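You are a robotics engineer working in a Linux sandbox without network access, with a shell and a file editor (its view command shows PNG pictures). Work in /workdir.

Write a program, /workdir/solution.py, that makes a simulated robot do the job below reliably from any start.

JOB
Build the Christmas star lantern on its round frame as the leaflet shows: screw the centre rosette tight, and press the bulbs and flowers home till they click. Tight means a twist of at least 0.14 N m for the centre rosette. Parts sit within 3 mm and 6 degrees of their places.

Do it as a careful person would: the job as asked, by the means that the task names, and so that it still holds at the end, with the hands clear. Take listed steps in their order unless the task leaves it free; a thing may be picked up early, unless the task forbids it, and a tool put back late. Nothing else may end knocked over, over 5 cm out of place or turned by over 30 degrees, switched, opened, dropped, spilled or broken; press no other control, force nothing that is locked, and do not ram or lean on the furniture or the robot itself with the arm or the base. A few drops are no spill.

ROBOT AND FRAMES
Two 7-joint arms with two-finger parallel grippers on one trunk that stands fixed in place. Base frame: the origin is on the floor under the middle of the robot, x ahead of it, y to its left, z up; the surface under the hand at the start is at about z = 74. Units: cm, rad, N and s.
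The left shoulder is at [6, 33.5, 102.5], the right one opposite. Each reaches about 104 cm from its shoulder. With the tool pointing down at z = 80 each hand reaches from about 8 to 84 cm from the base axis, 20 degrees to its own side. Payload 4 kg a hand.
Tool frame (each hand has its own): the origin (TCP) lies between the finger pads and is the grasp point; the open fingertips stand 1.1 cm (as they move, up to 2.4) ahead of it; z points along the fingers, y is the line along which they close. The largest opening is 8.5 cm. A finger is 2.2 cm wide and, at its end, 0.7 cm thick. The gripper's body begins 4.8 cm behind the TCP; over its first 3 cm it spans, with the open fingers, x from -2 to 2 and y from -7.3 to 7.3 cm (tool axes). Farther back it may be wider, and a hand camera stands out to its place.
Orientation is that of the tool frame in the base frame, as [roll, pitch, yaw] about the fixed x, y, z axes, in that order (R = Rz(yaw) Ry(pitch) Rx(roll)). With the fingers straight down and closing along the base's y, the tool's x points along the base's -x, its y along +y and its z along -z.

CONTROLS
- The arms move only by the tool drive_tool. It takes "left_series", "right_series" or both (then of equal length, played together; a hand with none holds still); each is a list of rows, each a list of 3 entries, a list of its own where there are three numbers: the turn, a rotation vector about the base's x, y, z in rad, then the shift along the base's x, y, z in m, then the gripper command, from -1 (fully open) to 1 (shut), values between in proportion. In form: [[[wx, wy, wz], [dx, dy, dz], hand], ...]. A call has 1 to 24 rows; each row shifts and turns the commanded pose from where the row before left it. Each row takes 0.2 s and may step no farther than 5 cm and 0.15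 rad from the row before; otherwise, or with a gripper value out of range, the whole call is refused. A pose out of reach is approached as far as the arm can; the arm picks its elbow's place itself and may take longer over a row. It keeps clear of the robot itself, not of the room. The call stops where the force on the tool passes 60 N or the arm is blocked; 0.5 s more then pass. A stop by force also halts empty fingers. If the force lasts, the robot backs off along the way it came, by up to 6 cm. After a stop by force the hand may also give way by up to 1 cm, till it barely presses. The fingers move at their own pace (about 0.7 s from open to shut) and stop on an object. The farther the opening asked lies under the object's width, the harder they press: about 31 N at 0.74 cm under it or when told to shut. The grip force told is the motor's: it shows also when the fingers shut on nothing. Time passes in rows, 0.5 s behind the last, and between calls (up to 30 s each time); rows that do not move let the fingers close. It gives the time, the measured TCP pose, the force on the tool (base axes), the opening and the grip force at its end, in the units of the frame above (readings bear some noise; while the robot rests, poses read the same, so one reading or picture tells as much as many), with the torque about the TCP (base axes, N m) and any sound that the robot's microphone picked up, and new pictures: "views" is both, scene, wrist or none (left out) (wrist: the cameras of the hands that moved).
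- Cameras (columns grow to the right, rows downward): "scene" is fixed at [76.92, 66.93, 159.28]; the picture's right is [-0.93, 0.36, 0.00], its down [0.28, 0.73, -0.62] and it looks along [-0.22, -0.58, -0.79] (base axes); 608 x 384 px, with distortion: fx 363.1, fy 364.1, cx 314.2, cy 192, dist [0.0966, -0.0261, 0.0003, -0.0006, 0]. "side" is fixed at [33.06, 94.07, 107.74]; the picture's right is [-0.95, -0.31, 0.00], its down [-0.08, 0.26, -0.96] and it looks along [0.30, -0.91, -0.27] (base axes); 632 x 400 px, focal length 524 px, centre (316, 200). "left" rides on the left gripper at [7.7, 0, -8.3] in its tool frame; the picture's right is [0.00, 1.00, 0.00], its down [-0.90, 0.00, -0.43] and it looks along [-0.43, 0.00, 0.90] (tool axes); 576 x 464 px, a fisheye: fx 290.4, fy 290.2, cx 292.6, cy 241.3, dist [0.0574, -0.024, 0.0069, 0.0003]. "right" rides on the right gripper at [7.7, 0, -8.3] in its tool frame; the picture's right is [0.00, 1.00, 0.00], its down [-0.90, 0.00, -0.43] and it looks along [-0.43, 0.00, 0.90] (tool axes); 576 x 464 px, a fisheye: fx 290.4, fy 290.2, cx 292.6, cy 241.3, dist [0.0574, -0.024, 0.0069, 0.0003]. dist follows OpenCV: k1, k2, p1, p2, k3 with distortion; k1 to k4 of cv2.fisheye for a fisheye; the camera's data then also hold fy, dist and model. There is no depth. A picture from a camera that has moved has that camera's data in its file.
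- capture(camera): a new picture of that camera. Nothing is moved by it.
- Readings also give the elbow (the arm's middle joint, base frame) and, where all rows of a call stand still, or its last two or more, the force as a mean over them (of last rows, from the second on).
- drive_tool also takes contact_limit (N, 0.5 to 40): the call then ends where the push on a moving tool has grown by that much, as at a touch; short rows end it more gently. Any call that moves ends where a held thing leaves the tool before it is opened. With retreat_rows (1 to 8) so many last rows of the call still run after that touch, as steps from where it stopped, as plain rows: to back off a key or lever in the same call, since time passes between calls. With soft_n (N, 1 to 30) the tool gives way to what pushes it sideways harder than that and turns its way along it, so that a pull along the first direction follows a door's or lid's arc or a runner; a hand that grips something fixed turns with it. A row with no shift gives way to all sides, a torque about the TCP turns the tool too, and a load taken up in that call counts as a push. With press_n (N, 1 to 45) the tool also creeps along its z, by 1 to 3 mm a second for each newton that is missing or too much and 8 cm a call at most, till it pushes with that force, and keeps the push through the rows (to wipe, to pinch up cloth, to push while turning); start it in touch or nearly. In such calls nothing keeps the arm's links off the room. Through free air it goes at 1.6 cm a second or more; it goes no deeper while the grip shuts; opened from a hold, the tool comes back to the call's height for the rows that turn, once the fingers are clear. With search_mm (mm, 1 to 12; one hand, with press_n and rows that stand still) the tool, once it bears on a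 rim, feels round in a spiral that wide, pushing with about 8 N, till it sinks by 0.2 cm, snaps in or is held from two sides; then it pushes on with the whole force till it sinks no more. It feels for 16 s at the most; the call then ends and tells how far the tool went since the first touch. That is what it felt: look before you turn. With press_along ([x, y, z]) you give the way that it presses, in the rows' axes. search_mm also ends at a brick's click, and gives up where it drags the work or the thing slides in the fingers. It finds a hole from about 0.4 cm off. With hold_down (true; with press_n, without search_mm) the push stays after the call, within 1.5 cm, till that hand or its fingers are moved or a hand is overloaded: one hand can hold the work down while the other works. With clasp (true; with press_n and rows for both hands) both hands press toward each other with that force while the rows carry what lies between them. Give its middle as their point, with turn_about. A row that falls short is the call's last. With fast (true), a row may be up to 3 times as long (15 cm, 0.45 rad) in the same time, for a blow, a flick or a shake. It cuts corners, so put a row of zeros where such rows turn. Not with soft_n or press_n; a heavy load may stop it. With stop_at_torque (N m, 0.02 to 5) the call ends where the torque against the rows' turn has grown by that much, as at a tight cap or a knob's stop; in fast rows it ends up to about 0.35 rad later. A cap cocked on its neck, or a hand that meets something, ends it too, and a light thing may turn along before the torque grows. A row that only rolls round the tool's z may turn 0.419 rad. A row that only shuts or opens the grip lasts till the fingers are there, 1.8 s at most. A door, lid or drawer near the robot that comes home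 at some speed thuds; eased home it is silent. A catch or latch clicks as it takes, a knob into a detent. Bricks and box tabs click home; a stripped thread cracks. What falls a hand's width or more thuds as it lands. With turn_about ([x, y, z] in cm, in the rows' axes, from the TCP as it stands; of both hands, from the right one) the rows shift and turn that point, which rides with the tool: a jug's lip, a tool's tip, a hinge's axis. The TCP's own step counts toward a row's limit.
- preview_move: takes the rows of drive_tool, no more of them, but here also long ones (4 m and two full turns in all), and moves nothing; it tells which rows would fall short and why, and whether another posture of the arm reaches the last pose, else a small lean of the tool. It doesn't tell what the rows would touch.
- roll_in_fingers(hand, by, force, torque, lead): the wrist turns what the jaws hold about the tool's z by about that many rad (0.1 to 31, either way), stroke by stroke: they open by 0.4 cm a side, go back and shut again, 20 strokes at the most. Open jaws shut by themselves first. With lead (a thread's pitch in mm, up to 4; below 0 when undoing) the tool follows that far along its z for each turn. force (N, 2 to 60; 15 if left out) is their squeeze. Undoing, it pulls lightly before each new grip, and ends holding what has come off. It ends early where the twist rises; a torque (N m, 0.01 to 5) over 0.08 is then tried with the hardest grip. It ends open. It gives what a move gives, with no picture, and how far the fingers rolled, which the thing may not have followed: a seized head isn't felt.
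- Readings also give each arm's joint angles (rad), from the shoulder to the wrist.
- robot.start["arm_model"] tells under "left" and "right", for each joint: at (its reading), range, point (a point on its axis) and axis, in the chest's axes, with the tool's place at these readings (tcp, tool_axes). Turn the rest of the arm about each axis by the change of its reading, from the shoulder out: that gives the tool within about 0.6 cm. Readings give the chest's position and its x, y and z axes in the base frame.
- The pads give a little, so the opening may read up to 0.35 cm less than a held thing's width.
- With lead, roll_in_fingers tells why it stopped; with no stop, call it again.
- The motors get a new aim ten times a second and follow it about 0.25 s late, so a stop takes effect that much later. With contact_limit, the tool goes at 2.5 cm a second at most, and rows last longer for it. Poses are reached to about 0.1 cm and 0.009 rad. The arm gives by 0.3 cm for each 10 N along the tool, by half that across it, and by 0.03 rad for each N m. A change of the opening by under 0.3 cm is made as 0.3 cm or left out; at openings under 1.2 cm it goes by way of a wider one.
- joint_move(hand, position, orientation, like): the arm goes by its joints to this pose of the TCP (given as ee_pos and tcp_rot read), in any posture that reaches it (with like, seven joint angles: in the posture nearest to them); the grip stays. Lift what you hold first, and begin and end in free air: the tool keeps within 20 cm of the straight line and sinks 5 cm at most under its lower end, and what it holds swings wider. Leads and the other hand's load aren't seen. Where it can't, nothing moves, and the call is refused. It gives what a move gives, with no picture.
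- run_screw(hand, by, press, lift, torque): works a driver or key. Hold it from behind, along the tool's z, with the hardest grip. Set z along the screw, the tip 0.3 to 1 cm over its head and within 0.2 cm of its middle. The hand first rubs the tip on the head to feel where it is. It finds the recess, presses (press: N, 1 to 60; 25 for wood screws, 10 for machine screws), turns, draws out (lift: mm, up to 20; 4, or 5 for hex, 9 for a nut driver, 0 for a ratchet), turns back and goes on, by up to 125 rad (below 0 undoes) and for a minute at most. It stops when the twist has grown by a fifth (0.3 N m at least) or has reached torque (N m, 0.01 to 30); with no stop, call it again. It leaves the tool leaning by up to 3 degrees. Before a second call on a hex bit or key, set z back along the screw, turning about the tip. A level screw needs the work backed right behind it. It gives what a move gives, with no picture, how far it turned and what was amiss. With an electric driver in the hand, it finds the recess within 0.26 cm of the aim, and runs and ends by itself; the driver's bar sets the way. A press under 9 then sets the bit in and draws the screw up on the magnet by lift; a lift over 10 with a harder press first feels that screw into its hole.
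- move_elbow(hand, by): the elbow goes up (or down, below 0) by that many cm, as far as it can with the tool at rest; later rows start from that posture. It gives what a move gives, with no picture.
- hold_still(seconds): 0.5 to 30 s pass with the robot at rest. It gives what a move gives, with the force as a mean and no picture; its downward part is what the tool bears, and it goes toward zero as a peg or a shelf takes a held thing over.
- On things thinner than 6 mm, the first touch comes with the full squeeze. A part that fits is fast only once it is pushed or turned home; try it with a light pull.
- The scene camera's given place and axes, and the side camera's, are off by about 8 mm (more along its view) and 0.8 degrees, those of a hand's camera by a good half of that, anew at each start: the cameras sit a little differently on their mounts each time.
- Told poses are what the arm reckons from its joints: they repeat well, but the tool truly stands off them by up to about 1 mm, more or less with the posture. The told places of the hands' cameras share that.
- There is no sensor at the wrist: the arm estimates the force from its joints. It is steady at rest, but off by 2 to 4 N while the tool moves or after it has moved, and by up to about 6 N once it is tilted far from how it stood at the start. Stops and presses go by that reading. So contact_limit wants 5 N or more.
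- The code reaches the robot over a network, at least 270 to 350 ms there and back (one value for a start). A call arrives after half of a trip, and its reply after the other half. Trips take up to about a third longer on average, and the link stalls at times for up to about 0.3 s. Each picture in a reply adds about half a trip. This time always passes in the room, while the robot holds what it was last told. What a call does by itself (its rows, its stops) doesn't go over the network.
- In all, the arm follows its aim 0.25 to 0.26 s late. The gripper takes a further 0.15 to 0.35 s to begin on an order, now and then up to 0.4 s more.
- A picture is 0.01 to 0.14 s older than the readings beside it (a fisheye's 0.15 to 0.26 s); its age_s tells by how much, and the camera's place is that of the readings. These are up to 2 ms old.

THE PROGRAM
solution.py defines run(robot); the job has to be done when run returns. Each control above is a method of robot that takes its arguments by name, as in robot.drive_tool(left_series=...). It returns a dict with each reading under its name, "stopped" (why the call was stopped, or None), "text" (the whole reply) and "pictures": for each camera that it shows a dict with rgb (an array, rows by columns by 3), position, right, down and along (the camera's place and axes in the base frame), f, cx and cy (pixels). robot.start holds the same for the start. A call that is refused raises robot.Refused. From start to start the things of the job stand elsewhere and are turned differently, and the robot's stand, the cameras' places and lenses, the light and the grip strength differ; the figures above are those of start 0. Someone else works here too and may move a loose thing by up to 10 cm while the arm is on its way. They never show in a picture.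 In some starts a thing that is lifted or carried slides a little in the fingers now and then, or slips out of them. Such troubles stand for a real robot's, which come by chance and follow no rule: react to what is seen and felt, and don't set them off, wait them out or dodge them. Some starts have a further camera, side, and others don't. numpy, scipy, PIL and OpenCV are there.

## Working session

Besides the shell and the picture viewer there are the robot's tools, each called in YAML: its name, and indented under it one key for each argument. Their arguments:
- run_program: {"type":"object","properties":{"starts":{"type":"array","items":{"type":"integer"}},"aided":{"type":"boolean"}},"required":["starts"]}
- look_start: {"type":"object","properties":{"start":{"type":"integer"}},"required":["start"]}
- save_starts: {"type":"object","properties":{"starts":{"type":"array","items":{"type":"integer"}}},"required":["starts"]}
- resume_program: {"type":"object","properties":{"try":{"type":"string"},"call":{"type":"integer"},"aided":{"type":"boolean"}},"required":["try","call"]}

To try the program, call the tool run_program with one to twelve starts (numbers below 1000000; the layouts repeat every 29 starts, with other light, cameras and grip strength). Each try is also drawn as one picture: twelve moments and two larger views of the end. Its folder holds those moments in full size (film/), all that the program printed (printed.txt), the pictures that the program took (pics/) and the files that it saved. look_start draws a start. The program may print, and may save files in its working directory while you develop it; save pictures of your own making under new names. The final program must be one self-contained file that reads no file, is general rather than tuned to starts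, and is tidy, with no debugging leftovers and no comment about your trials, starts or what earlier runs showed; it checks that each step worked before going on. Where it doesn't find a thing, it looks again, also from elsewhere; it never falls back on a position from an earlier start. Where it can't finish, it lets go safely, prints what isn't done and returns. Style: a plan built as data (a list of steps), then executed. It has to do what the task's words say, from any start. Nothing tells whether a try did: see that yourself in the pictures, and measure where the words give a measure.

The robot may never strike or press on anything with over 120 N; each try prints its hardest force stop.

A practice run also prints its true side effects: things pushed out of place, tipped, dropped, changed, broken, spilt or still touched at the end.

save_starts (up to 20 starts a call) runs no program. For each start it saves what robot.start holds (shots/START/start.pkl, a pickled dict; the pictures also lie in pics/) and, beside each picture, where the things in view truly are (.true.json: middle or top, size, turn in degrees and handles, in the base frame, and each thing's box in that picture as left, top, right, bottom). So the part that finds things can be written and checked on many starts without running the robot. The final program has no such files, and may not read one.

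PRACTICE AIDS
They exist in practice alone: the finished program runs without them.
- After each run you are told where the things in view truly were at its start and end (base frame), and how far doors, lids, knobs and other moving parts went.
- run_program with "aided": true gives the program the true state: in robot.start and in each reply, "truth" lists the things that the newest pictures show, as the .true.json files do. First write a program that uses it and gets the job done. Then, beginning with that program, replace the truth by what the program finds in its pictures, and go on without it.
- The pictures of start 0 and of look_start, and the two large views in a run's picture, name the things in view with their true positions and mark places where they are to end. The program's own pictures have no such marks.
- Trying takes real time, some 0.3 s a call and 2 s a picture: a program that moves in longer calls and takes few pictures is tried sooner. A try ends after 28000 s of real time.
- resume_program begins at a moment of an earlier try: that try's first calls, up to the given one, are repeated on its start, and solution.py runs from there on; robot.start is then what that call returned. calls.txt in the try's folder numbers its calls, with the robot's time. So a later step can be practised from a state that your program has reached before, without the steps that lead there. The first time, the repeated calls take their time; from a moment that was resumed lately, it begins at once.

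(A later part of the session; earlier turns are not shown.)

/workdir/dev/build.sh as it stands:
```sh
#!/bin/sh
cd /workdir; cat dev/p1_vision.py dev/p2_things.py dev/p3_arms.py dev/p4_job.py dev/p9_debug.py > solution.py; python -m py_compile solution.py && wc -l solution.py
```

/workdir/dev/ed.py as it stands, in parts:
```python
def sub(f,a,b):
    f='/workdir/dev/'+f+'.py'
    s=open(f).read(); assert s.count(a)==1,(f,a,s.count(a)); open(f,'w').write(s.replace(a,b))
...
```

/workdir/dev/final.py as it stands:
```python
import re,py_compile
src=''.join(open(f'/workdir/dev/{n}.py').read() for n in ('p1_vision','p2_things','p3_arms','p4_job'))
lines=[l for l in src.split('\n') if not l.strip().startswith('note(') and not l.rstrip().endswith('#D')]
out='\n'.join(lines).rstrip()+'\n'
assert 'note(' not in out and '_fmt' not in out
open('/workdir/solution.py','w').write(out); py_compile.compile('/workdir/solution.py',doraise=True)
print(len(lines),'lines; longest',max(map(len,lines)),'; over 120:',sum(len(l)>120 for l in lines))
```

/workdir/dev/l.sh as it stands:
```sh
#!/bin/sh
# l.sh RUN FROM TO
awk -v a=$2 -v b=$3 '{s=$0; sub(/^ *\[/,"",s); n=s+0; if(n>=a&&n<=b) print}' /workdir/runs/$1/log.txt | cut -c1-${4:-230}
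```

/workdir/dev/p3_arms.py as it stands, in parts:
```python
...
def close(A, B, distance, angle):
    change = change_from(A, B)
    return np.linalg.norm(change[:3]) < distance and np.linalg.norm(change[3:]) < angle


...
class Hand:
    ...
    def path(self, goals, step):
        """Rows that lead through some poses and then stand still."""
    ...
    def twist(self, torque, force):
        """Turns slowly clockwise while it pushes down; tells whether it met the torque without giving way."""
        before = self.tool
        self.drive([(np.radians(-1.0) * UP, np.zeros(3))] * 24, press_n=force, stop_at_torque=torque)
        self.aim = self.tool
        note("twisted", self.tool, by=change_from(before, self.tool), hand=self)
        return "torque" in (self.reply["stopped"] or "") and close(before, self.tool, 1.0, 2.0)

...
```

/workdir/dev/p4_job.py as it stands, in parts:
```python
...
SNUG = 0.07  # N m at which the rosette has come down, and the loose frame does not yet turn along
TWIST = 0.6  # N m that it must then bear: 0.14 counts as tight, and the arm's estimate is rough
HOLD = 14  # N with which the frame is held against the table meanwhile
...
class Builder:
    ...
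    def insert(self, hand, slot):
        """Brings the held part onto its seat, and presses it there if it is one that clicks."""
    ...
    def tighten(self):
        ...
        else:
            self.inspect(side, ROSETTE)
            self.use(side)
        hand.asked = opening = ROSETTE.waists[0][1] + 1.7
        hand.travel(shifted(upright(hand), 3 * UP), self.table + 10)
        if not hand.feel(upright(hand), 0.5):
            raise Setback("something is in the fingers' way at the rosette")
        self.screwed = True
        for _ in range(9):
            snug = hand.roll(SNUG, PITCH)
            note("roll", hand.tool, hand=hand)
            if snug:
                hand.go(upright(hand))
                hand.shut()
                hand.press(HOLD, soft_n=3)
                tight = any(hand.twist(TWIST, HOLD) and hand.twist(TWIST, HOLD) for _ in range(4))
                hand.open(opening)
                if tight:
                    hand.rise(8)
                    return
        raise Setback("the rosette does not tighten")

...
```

```bash
cd /workdir; cat dev/p3_arms.py dev/p9_debug.py; for s in 45 46 50 30; do grep -h "twisted" runs/031_start$s/printed.txt | cut -c1-200; echo; done
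```

```text
# ---------------------------------------------------------------- the arms

SHOULDER = np.array([6.0, 33.5, 0.0])  # the left one, from the chest
UPPER_ARM, FOREARM, WRIST = 42.0, 31.5, 31.0  # the last is from the wrist to the TCP
REACH = 70.5  # how far the wrist goes from the shoulder with some room to spare
CAMERA = np.array([7.7, 0.0, -8.3])
GAZE = np.array([-0.27, 0.0, 0.963])  # the middle of what the fingers leave free of the picture
WIDEST = 8.5
SAG = 5.0  # how far the tool may sink in a move by the joints
FLIP = np.diag([1.0, -1.0, -1.0])


class Setback(Exception):
    """Something did not work out; the step may be tried again."""


class Slip(Setback):
    """The held part has left the fingers."""


def tool_pose(place, heading, tilt, roll=0.0):
    """The camera is on the side of the heading, and the fingers lean that way by the tilt."""
    T = pose(place)
    T[:3, :3] = Rotation.from_euler("xyz", [roll, -tilt, heading], degrees=True).as_matrix() @ FLIP
    return T


def tool_angles(T):
    return Rotation.from_matrix(T[:3, :3] @ FLIP).as_euler("xyz", degrees=True)[::-1] * [1, -1, 1]


def change_from(A, B):
    """The change by which A is nudged to B."""
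    return np.r_[B[:3, 3] - A[:3, 3], Rotation.from_matrix(B[:3, :3] @ A[:3, :3].T).as_rotvec(degrees=True)]


def close(A, B, distance, angle):
    change = change_from(A, B)
    return np.linalg.norm(change[:3]) < distance and np.linalg.norm(change[3:]) < angle


def box(xs, ys, zs):
    return np.stack(np.meshgrid(xs, ys, zs), -1).reshape(-1, 3)


def fingertips(opening):
    """How far the fingertips stand ahead of the TCP; they swing on links as they close."""
    return 5.715 * np.sqrt(1 - ((opening - 1) / 11.43) ** 2) - 3.213


def finger_solids(opening):
    """Convex pieces of the fingers and their links, in the tool's axes."""
    half, tip = opening / 2, fingertips(opening)
    pad = np.vstack([box([-1.15, 1.15], [half, half + 0.8], tip),
                     box([-1.2, 1.2], [half, half + 1.5], tip - 4.0)])
    link = np.vstack([box([-1.4, 1.4], [half, half + 2.7], tip - 4.0), box([-1.9, 1.9], [0.8, 7.3], -7.5)])
    palm = box([-2, 2], [0, 3], [-5.6, -7.5])
    return [solid * [1, side, 1] for solid in (pad, link, palm) for side in (1, -1)]


def finger_points(opening):
    """Points all over the lower parts of the fingers, in the tool's axes."""
    half, tip = opening / 2, fingertips(opening)
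    layers = ((0, 0.85), (1.3, 1.05), (2.7, 1.3), (4.0, 2.7))
    return np.vstack([box([-1.1, -0.4, 0.4, 1.1], [-half - thick, -half, half, half + thick], tip - back)
                      for back, thick in layers])


@dataclass
class Load:
    """A part in a hand."""
    kind: Kind
    pose: np.ndarray  # in the tool's axes
    width: float
    opening: float  # to which the fingers go to let it free


class Hand:
    """One arm with its gripper and camera."""

    def __init__(self, robot, side):
        self.robot, self.side = robot, side
        self.outward = 1 if side == "left" else -1
        self.shoulder = robot.start["chest position"] + SHOULDER * [1, self.outward, 1]
        self.mount = np.zeros(6)
        self.load = None
        self.clicked = False
        self.parked = False
        self.read(robot.start)
        self.aim = self.tool
        self.asked = self.opening

    def read(self, reply):
        self.reply = reply
        self.tool = pose(reply[f"{self.side}_ee_pos"])
        self.tool[:3, :3] = Rotation.from_euler("xyz", reply[f"{self.side}_tcp_rot"]).as_matrix()
        self.opening = reply[f"{self.side}_gripper_width"]
        for sound in re.findall(r"snap|click|pop", "".join(re.findall(r"heard:.*", reply.get("text", "")))):
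            self.clicked = sound != "pop"

    @property
    def part(self):
        """Where the held part is."""
        return self.tool @ self.load.pose

    def facing(self, place):
        """The heading from the shoulder to a place."""
        return bearing(place - self.shoulder)

    def angles(self, T, wound=0.0):
        """Heading, tilt and roll, with the heading counted within the wrist's one turn of travel."""
        near = self.facing(T[:3, 3]) + wound
        heading, tilt, roll = tool_angles(T)
        return np.array([near + wrap(heading - near), tilt, roll])

    def posture(self, T):
        """Rough joint angles for a pose with the elbow up, and how far the wrist is from the shoulder."""
        wrist = T[:3, 3] - WRIST * T[:3, 2] - self.shoulder
        stretch = np.linalg.norm(wrist)
        rise, at_shoulder, at_wrist = np.degrees([np.arcsin(wrist[2] / stretch), *(
            np.arccos(np.clip((stretch ** 2 + a ** 2 - b ** 2) / (2 * stretch * a), -1, 1))
            for a, b in ((UPPER_ARM, FOREARM), (FOREARM, UPPER_ARM)))])
        lean = np.degrees(np.arcsin(T[:3, 2] @ toward(bearing(wrist))))
        turn = wrap(tool_angles(T)[0] - bearing(wrist))
        return np.array([-self.outward * bearing(wrist), 90 - rise - at_shoulder, 0, at_shoulder + at_wrist,
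                         0, 90 + rise - at_wrist - lean, -self.outward * turn]), stretch

    def effort(self, T):
        """How awkward a pose is: far off, much turned, or with the wrist straight; infinite out of reach."""
        joints, stretch = self.posture(T)
        _, tilt, roll = tool_angles(T)
        if stretch > REACH or abs(joints[6]) > 155 or joints[5] > 105 or tilt < -15:
            return np.inf
        return np.sum(np.square([max(stretch - 66, 0) / 4, joints[6] / 80, max(15 - joints[5], 0) / 25, roll / 15]))

    def bringing(self, kind, held, place):
        """The easiest pose of the tool that brings a held part to a place, spun to any like position."""
        spins = np.arange(0, 360, kind.period or 15)
        return min((place @ pose(yaw=spin) @ np.linalg.inv(held) for spin in spins), key=self.effort)

    def lookout(self, spot, distance, turn=0.0, roll=0.0):
        """A pose from which the camera looks about straight down on a spot; None if out of reach."""
        poses = [tool_pose(spot, self.facing(spot) + turn, tilt, roll) for tilt in (20, 25, 15, 30, 10, 35, 40, 50)]
        poses = [shifted(T, -T[:3, :3] @ (CAMERA + distance * GAZE)) for T in poses]
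        efforts = [self.effort(T) + 0.05 * rank for rank, T in enumerate(poses)]
        return poses[np.argmin(efforts)] if np.isfinite(min(efforts)) else None

    def look(self):
        view = View(self.robot.capture(camera=self.side)["pictures"][self.side], self.mount)
        for solid in finger_solids(self.opening):
            view.hide(carry(self.tool, solid))
        return view

    def rows(self, moves):
        command = float(np.clip(1 - 2 * self.asked / WIDEST, -1, 1))
        return [[turn.tolist(), shift.tolist(), command] for turn, shift in moves]

    def take_in(self, reply):
        """Reads the reply to a move, and checks that a held part is still there."""
        self.read(reply)
        self.parked = False
        if reply["stopped"]:
            self.aim = self.tool
        if self.load and ("left the tool" in (reply["stopped"] or "") or self.opening < 0.4 * self.load.width):
            raise Slip(f"the {self.load.kind.name} slipped from the fingers")

    def drive(self, moves, **options):
        """Plays (turn, shift) rows; tells whether they all ran."""
        rows = self.rows(moves)
        for first in range(0, len(rows), 24):
            self.take_in(self.robot.drive_tool(**{f"{self.side}_series": rows[first:first + 24]}, **options))
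            if self.reply["stopped"]:
                return False
        return True

    def rest(self, rows, **options):
        return self.drive([(np.zeros(3), np.zeros(3))] * rows, **options)

    def path(self, goals, step):
        """Rows that lead through some poses and then stand still."""
        joints = np.degrees(self.reply[f"{self.side}_joint angles"])
        here, angles, moves = self.aim, self.angles(self.aim, -self.outward * (joints[4] + joints[6])), []
        for goal in goals:
            start, shift, turn = here[:3, 3], goal[:3, 3] - here[:3, 3], self.angles(goal) - angles
            n = int(np.ceil(max(np.linalg.norm(shift) / step, np.abs(turn).sum() / 8) - 1e-6))
            for share in np.linspace(0, 1, n + 1)[1:]:
                there = tool_pose(start + share * shift, *(angles + share * turn))
                change = change_from(here, there)
                moves.append((np.radians(change[3:]), change[:3] / 100))
                here = there
            angles = angles + turn
        return moves + [(np.zeros(3), np.zeros(3))]

    def arrive(self, goal):
        """Checks that a move got there. The arm lags its aim a little, so the aim is only drawn toward it."""
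        if self.reply["stopped"] or not close(self.tool, goal, 0.6, 3):
            self.aim = self.tool
            raise Setback(f"the {self.side} arm fell short ({self.reply['stopped'] or 'out of reach'})")
        self.aim = nudged(goal, 0.5 * change_from(goal, self.tool))

    def go(self, *goals):
        """Moves through free air, in straight lines."""
        self.drive(self.path(goals, 4.0))
        self.arrive(goals[-1])

    def swing(self, goal, height):
        """Goes to a pose by the joints, at least so high; this also puts the arm into a fresh posture."""
        start, end = (shifted(T, max(height - T[2, 3], 0) * UP) for T in (self.aim, goal))
        if start[2, 3] > self.aim[2, 3] + 0.5:
            self.go(start)
        try:
            self.take_in(self.robot.joint_move(
                hand=self.side, position=end[:3, 3].tolist(), like=np.radians(self.posture(end)[0]).tolist(),
                orientation=Rotation.from_matrix(end[:3, :3]).as_euler("xyz").tolist()))
        except self.robot.Refused:
            self.go(end)
        self.arrive(end)
        if end[2, 3] > goal[2, 3]:
            self.go(goal)

    def travel(self, goal, height):
        """Goes across to a pose at least so high: in straight lines, unless the posture is in the way."""
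        way = [shifted(T, max(height - T[2, 3], 0) * UP) for T in (self.aim, goal)] + [goal]
        rows = self.rows(self.path(way, 4.0))
        if len(rows) > 24 or "fall short" in self.robot.preview_move(**{f"{self.side}_series": rows})["text"]:
            self.swing(goal, height + SAG)
        else:
            self.go(*way)

    def rise(self, by):
        """Goes straight up. After a press the arm's aim lies deeper than the tool, so it is taken anew."""
        self.drive(self.path([shifted(self.aim, by * UP)], 3.0))
        self.aim = self.tool

    def feel(self, goal, step=0.4):
        """Moves slowly to a pose or till it touches something; tells whether it got there."""
        if self.drive(self.path([goal], step), contact_limit=8):
            self.aim = goal
        return not self.reply["stopped"]

    def press(self, force, **options):
        """Pushes straight down."""
        self.rest(8, press_n=force, press_along=[0, 0, -1], **options)
        self.aim = self.tool

    def roll(self, torque, pitch):
        """Screws by up to a turn, stroke by stroke; tells whether the twist rose to the torque."""
        self.take_in(self.robot.roll_in_fingers(hand=self.side, by=2 * np.pi, force=15, torque=torque, lead=pitch))
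        self.aim, self.asked = self.tool, self.opening
        return "twist" in (self.reply["stopped"] or "")

    def twist(self, torque, force):
        """Turns slowly clockwise while it pushes down; tells whether it met the torque without giving way."""
        before = self.tool
        self.drive([(np.radians(-1.0) * UP, np.zeros(3))] * 24, press_n=force, stop_at_torque=torque)
        self.aim = self.tool
        note("twisted", self.tool, by=change_from(before, self.tool), hand=self)
        return "torque" in (self.reply["stopped"] or "") and close(before, self.tool, 1.0, 2.0)

    def open(self, opening):
        self.load = None
        self.asked = min(opening, WIDEST)
        self.rest(3)

    def shut(self):
        self.asked = 0.0
        self.rest(3)



_log = open("log.txt", "w")
_state = {"n": 0, "t": 0.0}
def _fmt(v):
    if isinstance(v, Hand):
        r = v.reply
        extra = [x for x in r.get('text', '').split('\n') if x and not x.startswith(('left_', 'right_', 'chest', 'time_s', 'left joints', 'right joints', 'truth'))]
        return f"F{r.get(v.side + '_mean force', r[v.side + '_ft_force'])} w{v.opening} {np.round(tool_angles(v.tool), 1)} {' | '.join(extra)[:330]}"
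    if isinstance(v, str): return v
    return np.array2string(np.round(np.asarray(v, float), 2), separator=' ', max_line_width=300, suppress_small=True)
def note(tag, T=None, **k):
    s = f"  [{_state['n']}] {tag} " + ("" if T is None else f"{_fmt(T[:3, 3])} y{yaw_of(T):.1f} l{lean_of(T):.1f} ") + " ".join(f"{a}={_fmt(b)}" for a, b in k.items())
    _log.write(s + "\n"); _log.flush()
import builtins, time as _time
def print(*a):
    s = " ".join(str(x) for x in a)
    _log.write(f"[{_state['n']} t{_state['t']:.0f} cpu{_time.process_time():.0f}] " + s + "\n"); _log.flush()
    if not s.startswith("done:") or "hands away" in s: builtins.print(s)
class _Spy:
    def __init__(s, r): s._r = r; s.start = r.start; s.Refused = r.Refused
    def __getattr__(s, name):
        f = getattr(s._r, name)
        def g(**k):
            try: out = f(**k)
            except s.Refused as e:
                note(f'refused {name} {e}'); raise
            if name == 'preview_move':
                if 'fall short' in out['text']: note('preview ' + out['text'][:200])
                _state['n'] += 1
                return out
            _state['n'] += 1
            _state['t'] = out.get('time_s', _state['t'])
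            for side in ('left', 'right'):
                if side + '_series' in k or k.get('hand') == side:
                    if side + '_ee_pos' in out:
                        T = pose(out[side + '_ee_pos']); T[:3, :3] = Rotation.from_euler('xyz', out[side + '_tcp_rot']).as_matrix()
                        _joints.write(f"{_state['n']} {name[:5]} {side[0]} {_fmt(T[:3, 3])} {np.round(tool_angles(T)).astype(int)} q{np.round(np.degrees(out[side + '_joint angles'])).astype(int)} e{np.round(out[side + '_elbow']).astype(int)}\n"); _joints.flush()
            if 'out of reach' in out.get('text', ''): note([x for x in out['text'].split('\n') if 'out of reach' in x][0])
            if 'heard' in out.get('text', ''): note('heard ' + [x for x in out['text'].split('\n') if 'heard' in x][0])
            if out.get('stopped'): note('stopped ' + out['stopped'])
            if 'truth' in out and out['truth']:
                _state['truth'] = out['truth']
            return out
        return g
_joints = open("joints.txt", "w")
_run = run
def run(robot):
    _run(_Spy(robot))
import pickle as _pickle
_meta = []
_look, _init = Hand.look, Builder.__init__
def _init2(self, robot):
    _state['b'] = self
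    _init(self, robot)
def _look2(self):
    v = _look(self); b = _state['b']
    _meta.append(dict(n=_state['n'], side=self.side, mount=self.mount.copy(), tool=self.tool, opening=self.opening, kind=self.load and self.load.kind.name, held=self.load and self.load.pose,
                      frame=b.frame, table=b.table, fitted=[(k.name, s) for k, s in b.fitted], truth=_state.get('truth')))
    _pickle.dump(_meta, open('meta.pkl', 'wb'))
    return v
Hand.look, Builder.__init__ = _look2, _init2
```

```bash
cd /workdir; ls runs/031_start45; for s in 45 46 50 30 47 52; do grep -h "twisted" runs/031_start$s/log.txt | cut -c1-230; echo; done; sh dev/l.sh 031_start47 70 135 | cut -c1-220
```

```text
calls.txt
film
film.png
joints.txt
log.txt
meta.pkl
pics
printed.txt
solution.py
  [192] twisted [63.45 -0.27 79.79] y6.8 l179.4 by=[  0.04   0.08  -0.11   0.07  -0.22 -23.09] hand=F[-2.8, 0.1, 14.0] w5.27 [6.8 0.6 0.1] 
  [193] twisted [63.55 -0.3  79.44] y-6.1 l179.5 by=[  0.1   -0.03  -0.35   0.11   0.23 -12.89] hand=F[0.7, 1.7, 1.0] w5.11 [-6.1  0.4  0.2] stopped in row 14 (right hand): the torque grew by the amount asked; the commanded pose i
  [194] twisted [63.56 -0.3  79.43] y-6.2 l179.6 by=[ 0.01  0.   -0.01 -0.11  0.01 -0.12] hand=F[1.2, 2.0, 1.2] w5.11 [-6.2  0.4  0.1] stopped in row 3 (right hand): the torque grew by the amount asked; the commanded pose is now t
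  [195] twisted [63.57 -0.3  79.43] y-6.4 l179.5 by=[ 0.01  0.    0.   -0.07 -0.11 -0.23] hand=F[0.5, 0.3, 1.3] w5.11 [-6.4  0.5  0. ] stopped in row 3 (right hand): the torque grew by the amount asked; the commanded pose is now t

  [192] twisted [63.76 -5.22 79.68] y3.1 l179.4 by=[  0.03  -0.01  -0.13   0.09  -0.33 -23.09] hand=F[-2.4, 0.3, 14.2] w5.28 [3.1 0.6 0.1] 
  [193] twisted [63.85 -5.29 79.05] y-20.2 l179.5 by=[  0.09  -0.07  -0.63  -0.04   0.12 -23.32] hand=F[1.2, -1.1, 12.5] w5.25 [-20.2   0.5   0. ] 
  [194] twisted [64.09 -5.64 79.06] y-43.9 l179.6 by=[  0.24  -0.35   0.01   0.11   0.07 -23.66] hand=F[3.2, -3.5, 14.4] w5.15 [-43.9   0.4   0.1] 
  [195] twisted [64.2  -6.57 79.08] y-69.0 l179.4 by=[  0.11  -0.93   0.02  -0.19  -0.13 -25.1 ] hand=F[2.4, -12.9, 14.1] w5.08 [-69.    0.6   0.1] 
  [201] twisted [63.57 -5.08 79.66] y17.3 l179.3 by=[ 0.03 -0.01 -0.22  0.1  -0.09 -8.59] hand=F[-0.1, 0.5, 1.2] w5.12 [17.3  0.6  0.4] stopped in row 11 (right hand): the torque grew by the amount asked; the commanded pose is now
  [202] twisted [63.7  -5.02 79.53] y12.6 l178.9 by=[ 0.13  0.06 -0.13 -0.16 -0.52 -4.7 ] hand=F[-0.4, -0.7, 1.3] w5.21 [12.6  1.1  0.1] stopped in row 7 (right hand): the torque grew by the amount asked; the commanded pose is now
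  [203] twisted [63.9  -5.02 79.26] y3.9 l178.5 by=[ 0.2   0.   -0.27  0.06 -0.4  -8.71] hand=F[-0.8, 0.0, 1.3] w5.28 [3.9 1.5 0.1] stopped in row 11 (right hand): the torque grew by the amount asked; the commanded pose is now the
  [204] twisted [64.38 -5.23 79.08] y-13.4 l178.1 by=[  0.48  -0.21  -0.18  -0.1   -0.4  -17.31] hand=F[-0.3, 0.0, 0.7] w5.12 [-13.4   1.9   0. ] stopped in row 20 (right hand): the torque grew by the amount asked; the commanded p
  [210] twisted [63.6  -4.99 79.67] y15.5 l179.4 by=[ -0.02  -0.02  -0.3    0.07  -0.34 -10.49] hand=F[-0.2, 0.2, 0.9] w5.12 [15.5  0.5  0.4] stopped in row 13 (right hand): the torque grew by the amount asked; the commanded pose 
  [211] twisted [63.63 -4.98 79.66] y15.0 l179.4 by=[ 0.03  0.01 -0.01 -0.15 -0.1  -0.52] hand=F[0.3, 0.4, 1.1] w5.12 [15.   0.6  0.2] stopped in row 3 (right hand): the torque grew by the amount asked; the commanded pose is now t
  [212] twisted [63.63 -4.98 79.65] y14.6 l179.4 by=[ 0.    0.   -0.01 -0.22 -0.12 -0.4 ] hand=F[0.1, -0.1, 1.0] w5.12 [14.6  0.6 -0. ] stopped in row 3 (right hand): the torque grew by the amount asked; the commanded pose is now 

  [192] twisted [58.61 -5.65 79.69] y4.5 l179.3 by=[  0.01   0.    -0.13   0.46  -0.11 -23.26] hand=F[-0.9, -1.9, 12.4] w5.27 [4.5 0.6 0.2] 
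  [193] twisted [58.68 -5.65 79.07] y-18.2 l179.5 by=[  0.07   0.    -0.62  -0.1    0.13 -22.75] hand=F[0.2, -0.6, 1.9] w5.24 [-18.2   0.5   0.1] stopped in row 24 (right hand): the torque grew by the amount asked; the commanded p
  [194] twisted [58.68 -5.65 79.06] y-18.3 l179.5 by=[ 0.    0.   -0.01 -0.   -0.   -0.06] hand=F[-0.1, -0.2, 1.7] w5.24 [-18.3   0.5   0.1] stopped in row 3 (right hand): the torque grew by the amount asked; the commanded pose is
  [195] twisted [58.69 -5.66 79.06] y-18.5 l179.6 by=[ 0.01 -0.01  0.    0.04  0.11 -0.23] hand=F[-0.2, 0.4, 1.8] w5.24 [-18.5   0.4   0.1] stopped in row 3 (right hand): the torque grew by the amount asked; the commanded pose is 

  [203] twisted [64.18 11.12 79.89] y-40.0 l179.8 by=[  0.02  -0.02  -0.01   0.1   -0.06 -19.02] hand=F[-0.6, 0.9, 1.1] w5.12 [-40.    0.1   0.2] stopped in row 22 (left hand): the torque grew by the amount asked; the commanded po
  [204] twisted [64.18 11.12 79.89] y-40.2 l179.8 by=[ 0.    0.    0.   -0.   -0.   -0.23] hand=F[0.6, 0.7, 0.9] w5.12 [-40.2   0.1   0.2] stopped in row 3 (left hand): the torque grew by the amount asked; the commanded pose is no
  [205] twisted [64.2  11.07 79.87] y-40.6 l179.9 by=[ 0.02 -0.05 -0.02 -0.05  0.12 -0.4 ] hand=F[0.2, 0.2, 1.5] w5.09 [-40.6   0.1   0.1] stopped in row 3 (left hand): the torque grew by the amount asked; the commanded pose is no

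  [226] twisted [57.75  9.77 79.57] y-47.3 l179.4 by=[  0.04  -0.07  -0.25  -0.38  -0.23 -23.21] hand=F[-2.0, 1.0, 11.9] w5.29 [-47.3   0.6   0.1] 
  [227] twisted [57.79  9.55 79.09] y-67.6 l179.8 by=[  0.04  -0.22  -0.48   0.28   0.31 -20.34] hand=F[-1.0, 1.6, 1.3] w5.11 [-67.6   0.2   0. ] stopped in row 22 (left hand): the torque grew by the amount asked; the commanded po
  [228] twisted [57.79  9.54 79.09] y-67.7 l179.8 by=[ 0.   -0.01  0.    0.03  0.07 -0.11] hand=F[-1.4, 1.3, 1.1] w5.11 [-67.7   0.2  -0. ] stopped in row 3 (left hand): the torque grew by the amount asked; the commanded pose is n
  [229] twisted [57.79  9.54 79.09] y-67.8 l179.8 by=[ 0.    0.    0.    0.    0.   -0.06] hand=F[-2.0, 1.1, 1.2] w5.11 [-67.8   0.2  -0. ] stopped in row 3 (left hand): the torque grew by the amount asked; the commanded pose is n

  [194] twisted [64.15 14.97 79.77] y-38.4 l179.5 by=[ -0.01  -0.04  -0.01  -0.06  -0.23 -20.57] hand=F[-1.0, 1.1, 1.2] w5.11 [-38.4   0.5  -0. ] stopped in row 23 (left hand): the torque grew by the amount asked; the commanded po
  [195] twisted [64.18 14.95 79.74] y-38.9 l179.5 by=[ 0.03 -0.02 -0.03 -0.04  0.04 -0.52] hand=F[-2.8, 0.5, 0.5] w5.11 [-38.9   0.5  -0.1] stopped in row 3 (left hand): the torque grew by the amount asked; the commanded pose is n
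  [196] twisted [64.21 14.94 79.74] y-39.1 l179.3 by=[ 0.03 -0.01  0.   -0.21  0.1  -0.23] hand=F[-0.8, 1.3, 0.6] w5.11 [-39.1   0.6  -0.3] stopped in row 4 (left hand): the torque grew by the amount asked; the commanded pose is n

  [72] last [74.97 37.1  74.7 ] y178.9 l0.0 support=0.85 seen=1. shares=[0.97 1.   0.84 0.77] moved=[ 0.    0.02 -0.   -0.   -0.    0.05]
  [73] shut [74.97 37.08 74.7 ] y178.8 l0.0 opening=4.64 width=4.7 cost=1.46 off=[ 0.02 -0.02  0.04] tilt=[-1.18 15.    0.  ]
  [77] held [60.96 22.08 80.12] y75.2 l0.0 support=0.77 seen=0.98 shares=[0.56 0.54 0.87 0.77] moved=[ 0.05  0.02 -0.    0.06 -0.01 -0.23] opening=4.64
  [77] follow [57.69  9.89 75.49] y3.4 l0.0 support=0.95 seen=0.65 moved=[ 0.    0.02 -0.01  0.    0.    0.13]
  [79] held [59.41 16.23 78.25] y75.7 l0.0 support=0.83 seen=0.98 shares=[0.78 0.77 0.84 0.83] moved=[ 0.   -0.01 -0.    0.04 -0.07  0.02] opening=4.64
  [79] follow [57.71  9.88 75.55] y3.4 l0.0 support=0.9 seen=0.82 moved=[ 0.02 -0.01  0.05  0.    0.   -0.07]
  [81] felt [59.45 16.21 75.6 ] y75.2 l0.2 gap=0.09 hand=F[0.7, -0.7, 4.3] w4.64 [-1.048e+02  1.520e+01  1.000e-01] 
  [85] follow [57.68  9.85 75.49] y3.3 l0.0 support=0.9 seen=0.83 moved=[-0.03 -0.03 -0.01  0.    0.   -0.04]
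  [85] sits [59.42 16.21 75.5 ] y75.1 l0.0 support=0.92 seen=1. shares=[0.62 1.   1.   0.97] off=[ 0.07 -0.02 -0.  ]
[85 t170 cpu13] done: lay star point 2
  [88] spotted star p[59.23 50.11 74.7 ]l0 star p[59.04 41.65 74.7 ]l0 cost=[7.1  7.02] others=0.
  [91] near [59.05 41.67 74.7 ] y-1.3 l0.0 support=0.99 seen=1. shares=[1.   1.   1.   0.99]
  [93] near [59.05 41.69 74.7 ] y-1.1 l0.0 support=0.8 seen=1. shares=[0.91 1.   0.73 0.77]
  [93] crossed [59.04 41.69 74.65] y-1.1 l0.0 over_level=-0.05
  [97] last [59.03 41.71 74.7 ] y-1.2 l0.0 support=0.75 seen=1. shares=[0.75 1.   0.63 0.81] moved=[-0.01  0.04  0.   -0.   -0.   -0.05]
  [98] shut [59.04 41.68 74.7 ] y-1.2 l0.0 opening=4.64 width=4.7 cost=7.02 off=[0.01 0.02 0.02] tilt=[-1.16 15.   -0.  ]
[105 t204 cpu18] lay star point 3: the star point was hemmed in, and is now set aside
  [109] spotted star p[59.27 50.13 74.7 ]l0 star p[75.1  45.59 74.7 ]l0 star p[58.9  33.19 74.7 ]l0 cost=[7.12 0.06 7.02] others=0.
  [112] near [75.15 45.65 74.7 ] y175.7 l0.0 support=0.97 seen=1. shares=[0.84 1.   1.   0.99]
  [114] near [75.13 45.67 74.7 ] y175.8 l0.0 support=0.87 seen=1. shares=[0.75 1.   0.97 0.8 ]
  [114] crossed [75.14 45.66 74.69] y175.8 l0.0 over_level=-0.01
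  [118] last [75.14 45.69 74.7 ] y175.8 l0.0 support=0.81 seen=1. shares=[0.91 1.   0.94 0.63] moved=[ 0.    0.03 -0.   -0.   -0.    0.09]
  [119] shut [75.14 45.66 74.7 ] y175.7 l0.0 opening=4.64 width=4.7 cost=0.06 off=[0.03 0.04 0.02] tilt=[-4.26 15.    0.  ]
  [123] held [47.14 16.63 80.19] y147.5 l0.0 support=0.64 seen=0.99 shares=[0.22 0.69 0.84 0.63] moved=[ 0.1   0.06 -0.    0.06  0.1   0.27] opening=4.64
  [123] follow [57.73  9.86 75.51] y3.4 l0.0 support=0.95 seen=0.67 moved=[ 0.05  0.01  0.01 -0.    0.    0.1 ]
  [125] held [52.03 13.35 78.18] y147.0 l0.0 support=0.74 seen=0.98 shares=[0.78 0.77 0.78 0.66] moved=[-0.12 -0.   -0.    0.    0.2  -0.26] opening=4.64
  [125] follow [57.68  9.86 75.56] y3.4 l0.0 support=0.92 seen=0.82 moved=[-0.05  0.    0.05 -0.    0.   -0.05]
  [127] felt [52.21 13.42 75.54] y147.4 l0.2 gap=0.03 hand=F[-0.6, 0.0, 5.5] w4.64 [-32.6  15.4   0. ] 
  [131] follow [57.71  9.84 75.49] y3.3 l0.0 support=0.93 seen=0.86 moved=[ 0.03 -0.02 -0.01 -0.    0.   -0.05]
  [131] sits [52.2  13.41 75.5 ] y147.5 l0.0 support=0.94 seen=1. shares=[0.69 1.   1.   0.99] off=[ 0.04  0.   -0.  ]
[131 t243 cpu24] done: lay star point 3
  [134] spotted star p[59.25 50.1  74.7 ]l0 star p[58.86 33.17 74.7 ]l0 cost=[2.23 2.13] others=0.
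```

```bash
cd /workdir; sh dev/l.sh 031_start46 165 226 | cut -c1-330; grep -h "roll " runs/031_start4[56]/log.txt | cut -c1-300
```

```text
  [165] last [ 64.87 -45.24  74.68] y-0.6 l0.0 support=0.74 seen=1. shares=[1.   0.56] moved=[-0.01  0.02 -0.    0.   -0.   -0.51]
  [166] shut [ 64.88 -45.26  74.68] y-0.1 l0.0 opening=5.12 width=5.3 cost=0.03 off=[0.01 0.   0.  ] tilt=[-18.07  20.    -0.  ]
  [170] held [57.97 -7.03 80.12] y34.5 l0.0 support=0.73 seen=1. shares=[0.95 0.59] moved=[ 0.01 -0.1  -0.    0.08 -0.09 -0.49] opening=5.12
  [170] follow [63.7  -5.33 75.47] y-1.0 l0.0 support=0.92 seen=0.86 moved=[ 0.01 -0.1  -0.02  0.    0.    0.09]
  [172] held [63.68 -5.35 79.4 ] y35.9 l0.0 support=0.71 seen=1. shares=[0.97 0.54] moved=[-0.01 -0.01 -0.    0.04  0.25  0.91] opening=5.12
  [172] follow [63.71 -5.35 75.49] y-1.0 l0.0 support=0.91 seen=0.66 moved=[ 0.01 -0.02  0.    0.    0.   -0.04]
  [174] stopped stopped in row 10 (right hand): the force on the tool changed by as much as was asked; the commanded pose now lies on the row's line, as far along as the tool got 
  [174] felt [63.76 -5.38 77.55] y35.1 l0.1 gap=0.47 hand=F[0.5, 0.0, 0.7] w5.12 [16.6 20.3 -0.1] stopped in row 10 (right hand): the force on the tool changed by as much as was asked; the commanded pose now lies on the row's line
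  [178] follow [63.71 -5.33 75.45] y-1.0 l0.0 support=0.92 seen=1. moved=[-0.    0.02 -0.03  0.    0.    0.02]
  [178] sits [63.72 -5.34 77.28] y-2.4 l0.0 support=0.92 seen=1. shares=[1.   0.87] off=[ 0.01 -0.01  0.  ]
[178 t309 cpu30] done: set the rosette on its stud
  [181] follow [63.71 -5.32 75.46] y-1.0 l0.0 support=0.92 seen=1. moved=[ 0.01  0.01 -0.02  0.    0.   -0.02]
  [181] sits [63.72 -5.32 77.28] y-2.7 l0.0 support=0.95 seen=1. shares=[1.   0.92] off=[ 0.01 -0.01  0.  ]
  [185] roll [63.69 -5.26 79.82] y-154.3 l179.6 hand=F[0.29, 1.07, 0.24] w6.57 [-154.3    0.2   -0.3] fingers rolled: 6.283 | strokes: 3
  [186] roll [63.68 -5.25 79.73] y-154.2 l179.9 hand=F[-0.24, -0.39, -0.07] w6.57 [-1.542e+02  1.000e-01  1.000e-01] fingers rolled: 6.283 | strokes: 3
  [187] roll [63.67 -5.26 79.7 ] y-154.5 l179.8 hand=F[0.57, -0.21, 0.01] w6.57 [-1.545e+02 -1.000e-01  2.000e-01] fingers rolled: 6.283 | strokes: 3
  [188] stopped the twist at the wrist rose to the torque asked for 
  [188] roll [63.7  -5.3  79.69] y-74.9 l179.7 hand=F[-0.45, 0.78, -0.11] w6.57 [-74.9   0.1  -0.3] fingers rolled: 5.62 | strokes: 4 | stopped: the twist at the wrist rose to the torque asked for
  [192] twisted [63.76 -5.22 79.68] y3.1 l179.4 by=[  0.03  -0.01  -0.13   0.09  -0.33 -23.09] hand=F[-2.4, 0.3, 14.2] w5.28 [3.1 0.6 0.1] 
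  [193] twisted [63.85 -5.29 79.05] y-20.2 l179.5 by=[  0.09  -0.07  -0.63  -0.04   0.12 -23.32] hand=F[1.2, -1.1, 12.5] w5.25 [-20.2   0.5   0. ] 
  [194] twisted [64.09 -5.64 79.06] y-43.9 l179.6 by=[  0.24  -0.35   0.01   0.11   0.07 -23.66] hand=F[3.2, -3.5, 14.4] w5.15 [-43.9   0.4   0.1] 
  [195] twisted [64.2  -6.57 79.08] y-69.0 l179.4 by=[  0.11  -0.93   0.02  -0.19  -0.13 -25.1 ] hand=F[2.4, -12.9, 14.1] w5.08 [-69.    0.6   0.1] 
  [197] stopped the twist at the wrist rose to the torque asked for 
  [197] roll [64.14 -6.5  79.11] y-69.2 l179.7 hand=F[0.12, -0.16, -1.7] w6.44 [-69.2  -0.3   0.1] fingers rolled: 0.0 | strokes: 2 | stopped: the twist at the wrist rose to the torque asked for
  [201] stopped stopped in row 11 (right hand): the torque grew by the amount asked; the commanded pose is now the measured one 
  [201] twisted [63.57 -5.08 79.66] y17.3 l179.3 by=[ 0.03 -0.01 -0.22  0.1  -0.09 -8.59] hand=F[-0.1, 0.5, 1.2] w5.12 [17.3  0.6  0.4] stopped in row 11 (right hand): the torque grew by the amount asked; the commanded pose is now
  [202] stopped stopped in row 7 (right hand): the torque grew by the amount asked; the commanded pose is now the measured one 
  [202] twisted [63.7  -5.02 79.53] y12.6 l178.9 by=[ 0.13  0.06 -0.13 -0.16 -0.52 -4.7 ] hand=F[-0.4, -0.7, 1.3] w5.21 [12.6  1.1  0.1] stopped in row 7 (right hand): the torque grew by the amount asked; the commanded pose is now
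  [203] stopped stopped in row 11 (right hand): the torque grew by the amount asked; the commanded pose is now the measured one 
  [203] twisted [63.9  -5.02 79.26] y3.9 l178.5 by=[ 0.2   0.   -0.27  0.06 -0.4  -8.71] hand=F[-0.8, 0.0, 1.3] w5.28 [3.9 1.5 0.1] stopped in row 11 (right hand): the torque grew by the amount asked; the commanded pose is now the
  [204] stopped stopped in row 20 (right hand): the torque grew by the amount asked; the commanded pose is now the measured one 
  [204] twisted [64.38 -5.23 79.08] y-13.4 l178.1 by=[  0.48  -0.21  -0.18  -0.1   -0.4  -17.31] hand=F[-0.3, 0.0, 0.7] w5.12 [-13.4   1.9   0. ] stopped in row 20 (right hand): the torque grew by the amount asked; the commanded p
  [206] stopped the twist at the wrist rose to the torque asked for 
  [206] roll [64.39 -5.21 79.12] y-13.3 l178.1 hand=F[-1.11, 0.07, -0.89] w6.44 [-13.3   1.9   0.1] fingers rolled: 0.0 | strokes: 2 | stopped: the twist at the wrist rose to the torque asked for
  [210] stopped stopped in row 13 (right hand): the torque grew by the amount asked; the commanded pose is now the measured one 
  [210] twisted [63.6  -4.99 79.67] y15.5 l179.4 by=[ -0.02  -0.02  -0.3    0.07  -0.34 -10.49] hand=F[-0.2, 0.2, 0.9] w5.12 [15.5  0.5  0.4] stopped in row 13 (right hand): the torque grew by the amount asked; the commanded pose 
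  [211] stopped stopped in row 3 (right hand): the torque grew by the amount asked; the commanded pose is now the measured one 
  [211] twisted [63.63 -4.98 79.66] y15.0 l179.4 by=[ 0.03  0.01 -0.01 -0.15 -0.1  -0.52] hand=F[0.3, 0.4, 1.1] w5.12 [15.   0.6  0.2] stopped in row 3 (right hand): the torque grew by the amount asked; the commanded pose is now t
  [212] stopped stopped in row 3 (right hand): the torque grew by the amount asked; the commanded pose is now the measured one 
  [212] twisted [63.63 -4.98 79.65] y14.6 l179.4 by=[ 0.    0.   -0.01 -0.22 -0.12 -0.4 ] hand=F[0.1, -0.1, 1.0] w5.12 [14.6  0.6 -0. ] stopped in row 3 (right hand): the torque grew by the amount asked; the commanded pose is now 
[214 t552 cpu31] done: screw the rosette tight
  [216] spotted flower[ 55.45 -45.07  74.68]l0 flower[ 64.95 -37.19  74.68]l0 flower[ 55.51 -37.1   74.68]l0 flower[ 65.   -29.23  74.68]l0 flower[ 55.57 -29.17  74.68]l0 cost=[0.32 0.07 0.34 0.07 0.34] others=5.
  [219] near [ 64.94 -37.2   74.68] y22.3 l0.0 support=0.99 seen=1. shares=[1.   0.98]
  [221] near [ 64.95 -37.23  74.68] y21.9 l0.0 support=0.99 seen=1. shares=[1.   0.98]
  [221] crossed [ 64.95 -37.23  74.62] y21.9 l0.0 over_level=-0.07
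  [225] last [ 64.97 -37.25  74.68] y21.9 l0.0 support=0.93 seen=1. shares=[1.   0.88] moved=[ 0.02 -0.02 -0.    0.   -0.   -0.15]
  [226] shut [ 64.94 -37.22  74.68] y22.0 l0.0 opening=4.29 width=4.3 cost=0.07 off=[0.04 0.04 0.06] tilt=[-0.45 22.    0.  ]
  [185] roll [63.54 -0.31 79.79] y-150.2 l179.9 hand=F[-0.2, -1.58, 0.45] w6.48 [-1.502e+02 -0.000e+00  1.000e-01] fingers rolled: 6.283 | strokes: 3
  [186] roll [63.52 -0.31 79.81] y29.8 l179.0 hand=F[0.4, 0.39, 1.78] w6.55 [29.8  0.2 -1. ] fingers rolled: 6.283 | strokes: 4
  [187] roll [63.51 -0.28 79.74] y29.9 l179.1 hand=F[0.98, 0.83, 0.88] w6.44 [29.9  0.1 -0.9] fingers rolled: 6.283 | strokes: 4
  [188] roll [63.46 -0.28 79.75] y-75.8 l179.2 hand=F[0.91, 0.25, 0.51] w6.44 [-75.8   0.7   0.4] fingers rolled: 5.445 | strokes: 4 | stopped: the twist at the wrist rose to the torque asked for
  [185] roll [63.69 -5.26 79.82] y-154.3 l179.6 hand=F[0.29, 1.07, 0.24] w6.57 [-154.3    0.2   -0.3] fingers rolled: 6.283 | strokes: 3
  [186] roll [63.68 -5.25 79.73] y-154.2 l179.9 hand=F[-0.24, -0.39, -0.07] w6.57 [-1.542e+02  1.000e-01  1.000e-01] fingers rolled: 6.283 | strokes: 3
  [187] roll [63.67 -5.26 79.7 ] y-154.5 l179.8 hand=F[0.57, -0.21, 0.01] w6.57 [-1.545e+02 -1.000e-01  2.000e-01] fingers rolled: 6.283 | strokes: 3
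  [188] roll [63.7  -5.3  79.69] y-74.9 l179.7 hand=F[-0.45, 0.78, -0.11] w6.57 [-74.9   0.1  -0.3] fingers rolled: 5.62 | strokes: 4 | stopped: the twist at the wrist rose to the torque asked for
  [197] roll [64.14 -6.5  79.11] y-69.2 l179.7 hand=F[0.12, -0.16, -1.7] w6.44 [-69.2  -0.3   0.1] fingers rolled: 0.0 | strokes: 2 | stopped: the twist at the wrist rose to the torque asked for
  [206] roll [64.39 -5.21 79.12] y-13.3 l178.1 hand=F[-1.11, 0.07, -0.89] w6.44 [-13.3   1.9   0.1] fingers rolled: 0.0 | strokes: 2 | stopped: the twist at the wrist rose to the torque asked for
```

```bash
cd /workdir; grep -h "follow\|frame" runs/031_start46/log.txt | cut -c1-200 | sed -n '14,30p'; cat runs/031_start46/printed.txt | tail -30; sed -n '183,216p' runs/031_start46/calls.txt | cut -c1-200; sed -n '/^18[4-9] \|^19[0-9] \|^20[0-9] \|^21[0-4] /p' runs/031_start46/joints.txt
```

```text
  [124] follow [63.73 -5.24 75.56] y-1.0 l0.0 support=0.94 seen=0.86 moved=[-0.02 -0.01  0.08  0.   -0.   -0.06]
  [141] follow [63.69 -5.21 75.54] y-1.1 l0.0 support=0.88 seen=0.5 moved=[-0.04  0.03  0.05  0.    0.   -0.02]
  [143] follow [63.7  -5.21 75.52] y-1.2 l0.0 support=0.72 seen=0.17 moved=[ 0.02  0.    0.03 -0.   -0.   -0.12]
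  [149] follow [63.71 -5.29 75.54] y-1.1 l0.0 support=0.83 seen=0.86 moved=[ 0.02 -0.07  0.06  0.    0.   -0.06]
  [153] follow [63.69 -5.23 75.54] y-1.1 l0.0 support=0.99 seen=1. moved=[-0.02  0.06  0.06  0.    0.    0.04]
  [170] follow [63.7  -5.33 75.47] y-1.0 l0.0 support=0.92 seen=0.86 moved=[ 0.01 -0.1  -0.02  0.    0.    0.09]
  [172] follow [63.71 -5.35 75.49] y-1.0 l0.0 support=0.91 seen=0.66 moved=[ 0.01 -0.02  0.    0.    0.   -0.04]
  [178] follow [63.71 -5.33 75.45] y-1.0 l0.0 support=0.92 seen=1. moved=[-0.    0.02 -0.03  0.    0.    0.02]
  [181] follow [63.71 -5.32 75.46] y-1.0 l0.0 support=0.92 seen=1. moved=[ 0.01  0.01 -0.02  0.    0.   -0.02]
  [230] follow [63.59 -5.08 75.47] y-3.5 l0.0 support=0.91 seen=0.47 moved=[-0.13  0.24 -0.01  0.    0.   -2.42]
  [232] follow [63.56 -5.1  75.48] y-3.4 l0.0 support=0.73 seen=0.19 moved=[-0.02 -0.03  0.   -0.   -0.    0.03]
  [240] follow [63.58 -5.09 75.44] y-3.5 l0.0 support=0.89 seen=0.58 moved=[-0.01 -0.01 -0.04  0.    0.   -0.01]
  [257] follow [63.59 -5.08 75.43] y-3.4 l0.0 support=0.91 seen=0.85 moved=[ 0.01  0.   -0.05  0.    0.    0.02]
  [259] follow [63.57 -5.12 75.43] y-3.4 l0.0 support=0.89 seen=0.52 moved=[-0.02 -0.04 -0.06  0.    0.    0.02]
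  [267] follow [63.61 -5.06 75.43] y-3.4 l0.0 support=0.93 seen=0.82 moved=[ 0.03  0.06 -0.05  0.    0.    0.07]
  [284] follow [63.58 -5.1  75.39] y-3.4 l0.0 support=0.88 seen=0.69 moved=[-0.03 -0.04 -0.09 -0.   -0.   -0.06]
  [286] follow [63.61 -5.07 75.45] y-3.4 l0.0 support=0.81 seen=0.86 moved=[ 0.03  0.02 -0.04 -0.   -0.    0.05]
done: take the hands away
183 315.6 s drive_tool
184 317.9 s drive_tool
185 341.7 s roll_in_fingers
186 374.4 s roll_in_fingers
187 407.3 s roll_in_fingers
188 447.5 s roll_in_fingers
189 451.1 s drive_tool
190 453.5 s drive_tool
191 455.9 s drive_tool
192 462.3 s drive_tool
193 468.8 s drive_tool
194 474.4 s drive_tool
195 481.2 s drive_tool
196 483.7 s drive_tool
197 495.8 s roll_in_fingers
198 499.2 s drive_tool
199 501.5 s drive_tool
200 503.9 s drive_tool
201 507.0 s drive_tool
202 509.9 s drive_tool
203 514.9 s drive_tool
204 522.4 s drive_tool
205 524.4 s drive_tool
206 536.0 s roll_in_fingers
207 538.2 s drive_tool
208 540.2 s drive_tool
209 542.6 s drive_tool
210 546.3 s drive_tool
211 547.7 s drive_tool
212 549.1 s drive_tool
213 550.9 s drive_tool
214 552.5 s drive_tool
215 556.1 s joint_move
216 556.4 s capture
184 drive r [63.68 -5.31 79.81] [26  0  0] q[26 58  0 58  0 64  1] e[ 38 -18 125]
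185 roll_ r [63.69 -5.26 79.82] [-154    0    0] q[  39   61   35   58  -33   69 -162] e[ 35 -10 122]
186 roll_ r [63.68 -5.25 79.73] [-154    0    0] q[  39   61   34   59  -32   69 -162] e[ 35 -10 122]
187 roll_ r [63.67 -5.26 79.7 ] [-154    0    0] q[  40   61   34   59  -32   68 -163] e[ 35 -10 123]
188 roll_ r [63.7  -5.3  79.69] [-75   0   0] q[ 33  59  17  58 -16  65 -92] e[ 37 -14 124]
189 drive r [63.75 -5.25 79.8 ] [26  0  0] q[23 59 -5 57  5 64 -2] e[ 39 -19 124]
190 drive r [63.74 -5.21 79.82] [26  0  0] q[23 59 -5 57  5 64 -2] e[ 39 -19 124]
191 drive r [63.73 -5.21 79.81] [26  0  0] q[23 58 -5 58  5 63 -2] e[ 39 -19 125]
192 drive r [63.76 -5.22 79.68] [3 1 0] q[ 26  58   0  59   0  63 -23] e[ 38 -18 125]
193 drive r [63.85 -5.29 79.05] [-20   1   0] q[ 28  59   6  58  -5  63 -43] e[ 38 -17 124]
194 drive r [64.09 -5.64 79.06] [-44   0   0] q[ 30  59  11  58 -10  63 -64] e[ 38 -16 124]
195 drive r [64.2  -6.57 79.08] [-69   1   0] q[ 32  59  17  59 -15  64 -85] e[ 37 -14 124]
196 drive r [64.2  -6.59 79.08] [-69   1   0] q[ 32  59  17  59 -15  64 -85] e[ 37 -15 124]
197 roll_ r [64.14 -6.5  79.11] [-69   0   0] q[ 31  59  16  59 -16  64 -85] e[ 37 -15 124]
198 drive r [63.68 -5.33 79.79] [26  0  0] q[24 58 -5 58  5 64 -2] e[ 39 -19 124]
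199 drive r [63.55 -5.06 79.9 ] [26  0  0] q[24 58 -5 58  4 64 -2] e[ 39 -19 124]
200 drive r [63.54 -5.07 79.88] [26  1  0] q[23 58 -5 59  4 63 -2] e[ 39 -19 125]
201 drive r [63.57 -5.08 79.66] [17  1  0] q[ 24  58  -3  59   3  62 -10] e[ 39 -19 125]
202 drive r [63.7  -5.02 79.53] [13  1  0] q[ 25  58  -2  59   2  62 -14] e[ 38 -18 125]
203 drive r [63.9  -5.02 79.26] [4 1 0] q[ 26  58   1  60   0  61 -22] e[ 38 -18 125]
204 drive r [64.38 -5.23 79.08] [-13   2   0] q[ 28  58   5  59  -3  61 -37] e[ 38 -17 124]
205 drive r [64.38 -5.23 79.08] [-13   2   0] q[ 28  58   5  59  -3  61 -37] e[ 38 -17 124]
206 roll_ r [64.39 -5.21 79.12] [-13   2   0] q[ 28  58   5  59  -3  61 -37] e[ 38 -17 124]
207 drive r [63.78 -5.32 79.86] [26  0  0] q[24 58 -5 58  4 64 -2] e[ 39 -19 124]
208 drive r [63.62 -4.97 79.99] [26  0  0] q[24 58 -5 58  4 64 -2] e[ 39 -19 125]
209 drive r [63.62 -4.97 79.97] [26  0  0] q[24 58 -5 58  4 64 -2] e[ 39 -19 125]
210 drive r [63.6  -4.99 79.67] [16  1  0] q[ 25  58  -2  59   2  63 -11] e[ 39 -19 125]
211 drive r [63.63 -4.98 79.66] [15  1  0] q[ 25  58  -2  59   2  63 -12] e[ 39 -18 125]
212 drive r [63.63 -4.98 79.65] [15  1  0] q[ 25  58  -2  59   2  63 -12] e[ 39 -18 125]
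213 drive r [63.64 -4.98 79.66] [15  1  0] q[ 25  58  -2  59   2  63 -12] e[ 39 -18 125]
214 drive r [63.67 -4.97 87.72] [15  1  0] q[ 25  53  -2  54   2  73 -12] e[ 37 -19 128]
```

```bash
cd /workdir; cat dev/ed.py; python - <<'E'
import sys; sys.path.insert(0,'dev')
from ed import *
sub('p3_arms.py','''        """Turns slowly clockwise while it pushes down; tells whether it met the torque without giving way."""
        before = self.tool
''','''        """Turns slowly clockwise while it pushes down; tells whether it met the torque."""
        before = self.tool  #D
''')
sub('p3_arms.py','''        return "torque" in (self.reply["stopped"] or "") and close(before, self.tool, 1.0, 2.0)''','''        return "torque" in (self.reply["stopped"] or "")''')
sub('p4_job.py','''TWIST = 0.6 ''','''TWIST = 0.5 ''')
sub('p4_job.py','''        for _ in range(9):
            snug''','''        for _ in range(10):
            snug''')
sub('p4_job.py','''                tight = any(hand.twist(TWIST, HOLD) and hand.twist(TWIST, HOLD) for _ in range(4))
''','''                tight = all(hand.twist(TWIST, HOLD) for _ in range(3))
''')
E
grep -n "twist" dev/p3_arms.py dev/p4_job.py | head -20; python dev/final.py; awk 'length>120{print FILENAME": "FNR": "length}' solution.py; python -m pyflakes solution.py 2>&1 | head
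```

```text
def sub(f,a,b):
    f='/workdir/dev/'+f+'.py'
    s=open(f).read(); assert s.count(a)==1,(f,a,s.count(a)); open(f,'w').write(s.replace(a,b))
def span(f,a,b,new):
    f='/workdir/dev/'+f+'.py'
    s=open(f).read(); assert s.count(a)==1,(f,a,s.count(a)); i=s.index(a); j=s.index(b,i+1) if b else len(s); open(f,'w').write(s[:i]+new+s[j:])
dev/p3_arms.py:249:        """Screws by up to a turn, stroke by stroke; tells whether the twist rose to the torque."""
dev/p3_arms.py:252:        return "twist" in (self.reply["stopped"] or "")
dev/p3_arms.py:254:    def twist(self, torque, force):
dev/p3_arms.py:259:        note("twisted", self.tool, by=change_from(before, self.tool), hand=self)
dev/p4_job.py:481:                tight = any(hand.twist(TWIST, HOLD) and hand.twist(TWIST, HOLD) for _ in range(4))
1292 lines; longest 120 ; over 120: 0
python3.13: No module named pyflakesTraceback (most recent call last):
  File "<stdin>", line 3, in <module>
  File "/workdir/dev/ed.py", line 3, in sub
    s=open(f).read(); assert s.count(a)==1,(f,a,s.count(a)); open(f,'w').write(s.replace(a,b))
      ~~~~^^^
FileNotFoundError: [Errno 2] No such file or directory: '/workdir/dev/p3_arms.py.py'
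```

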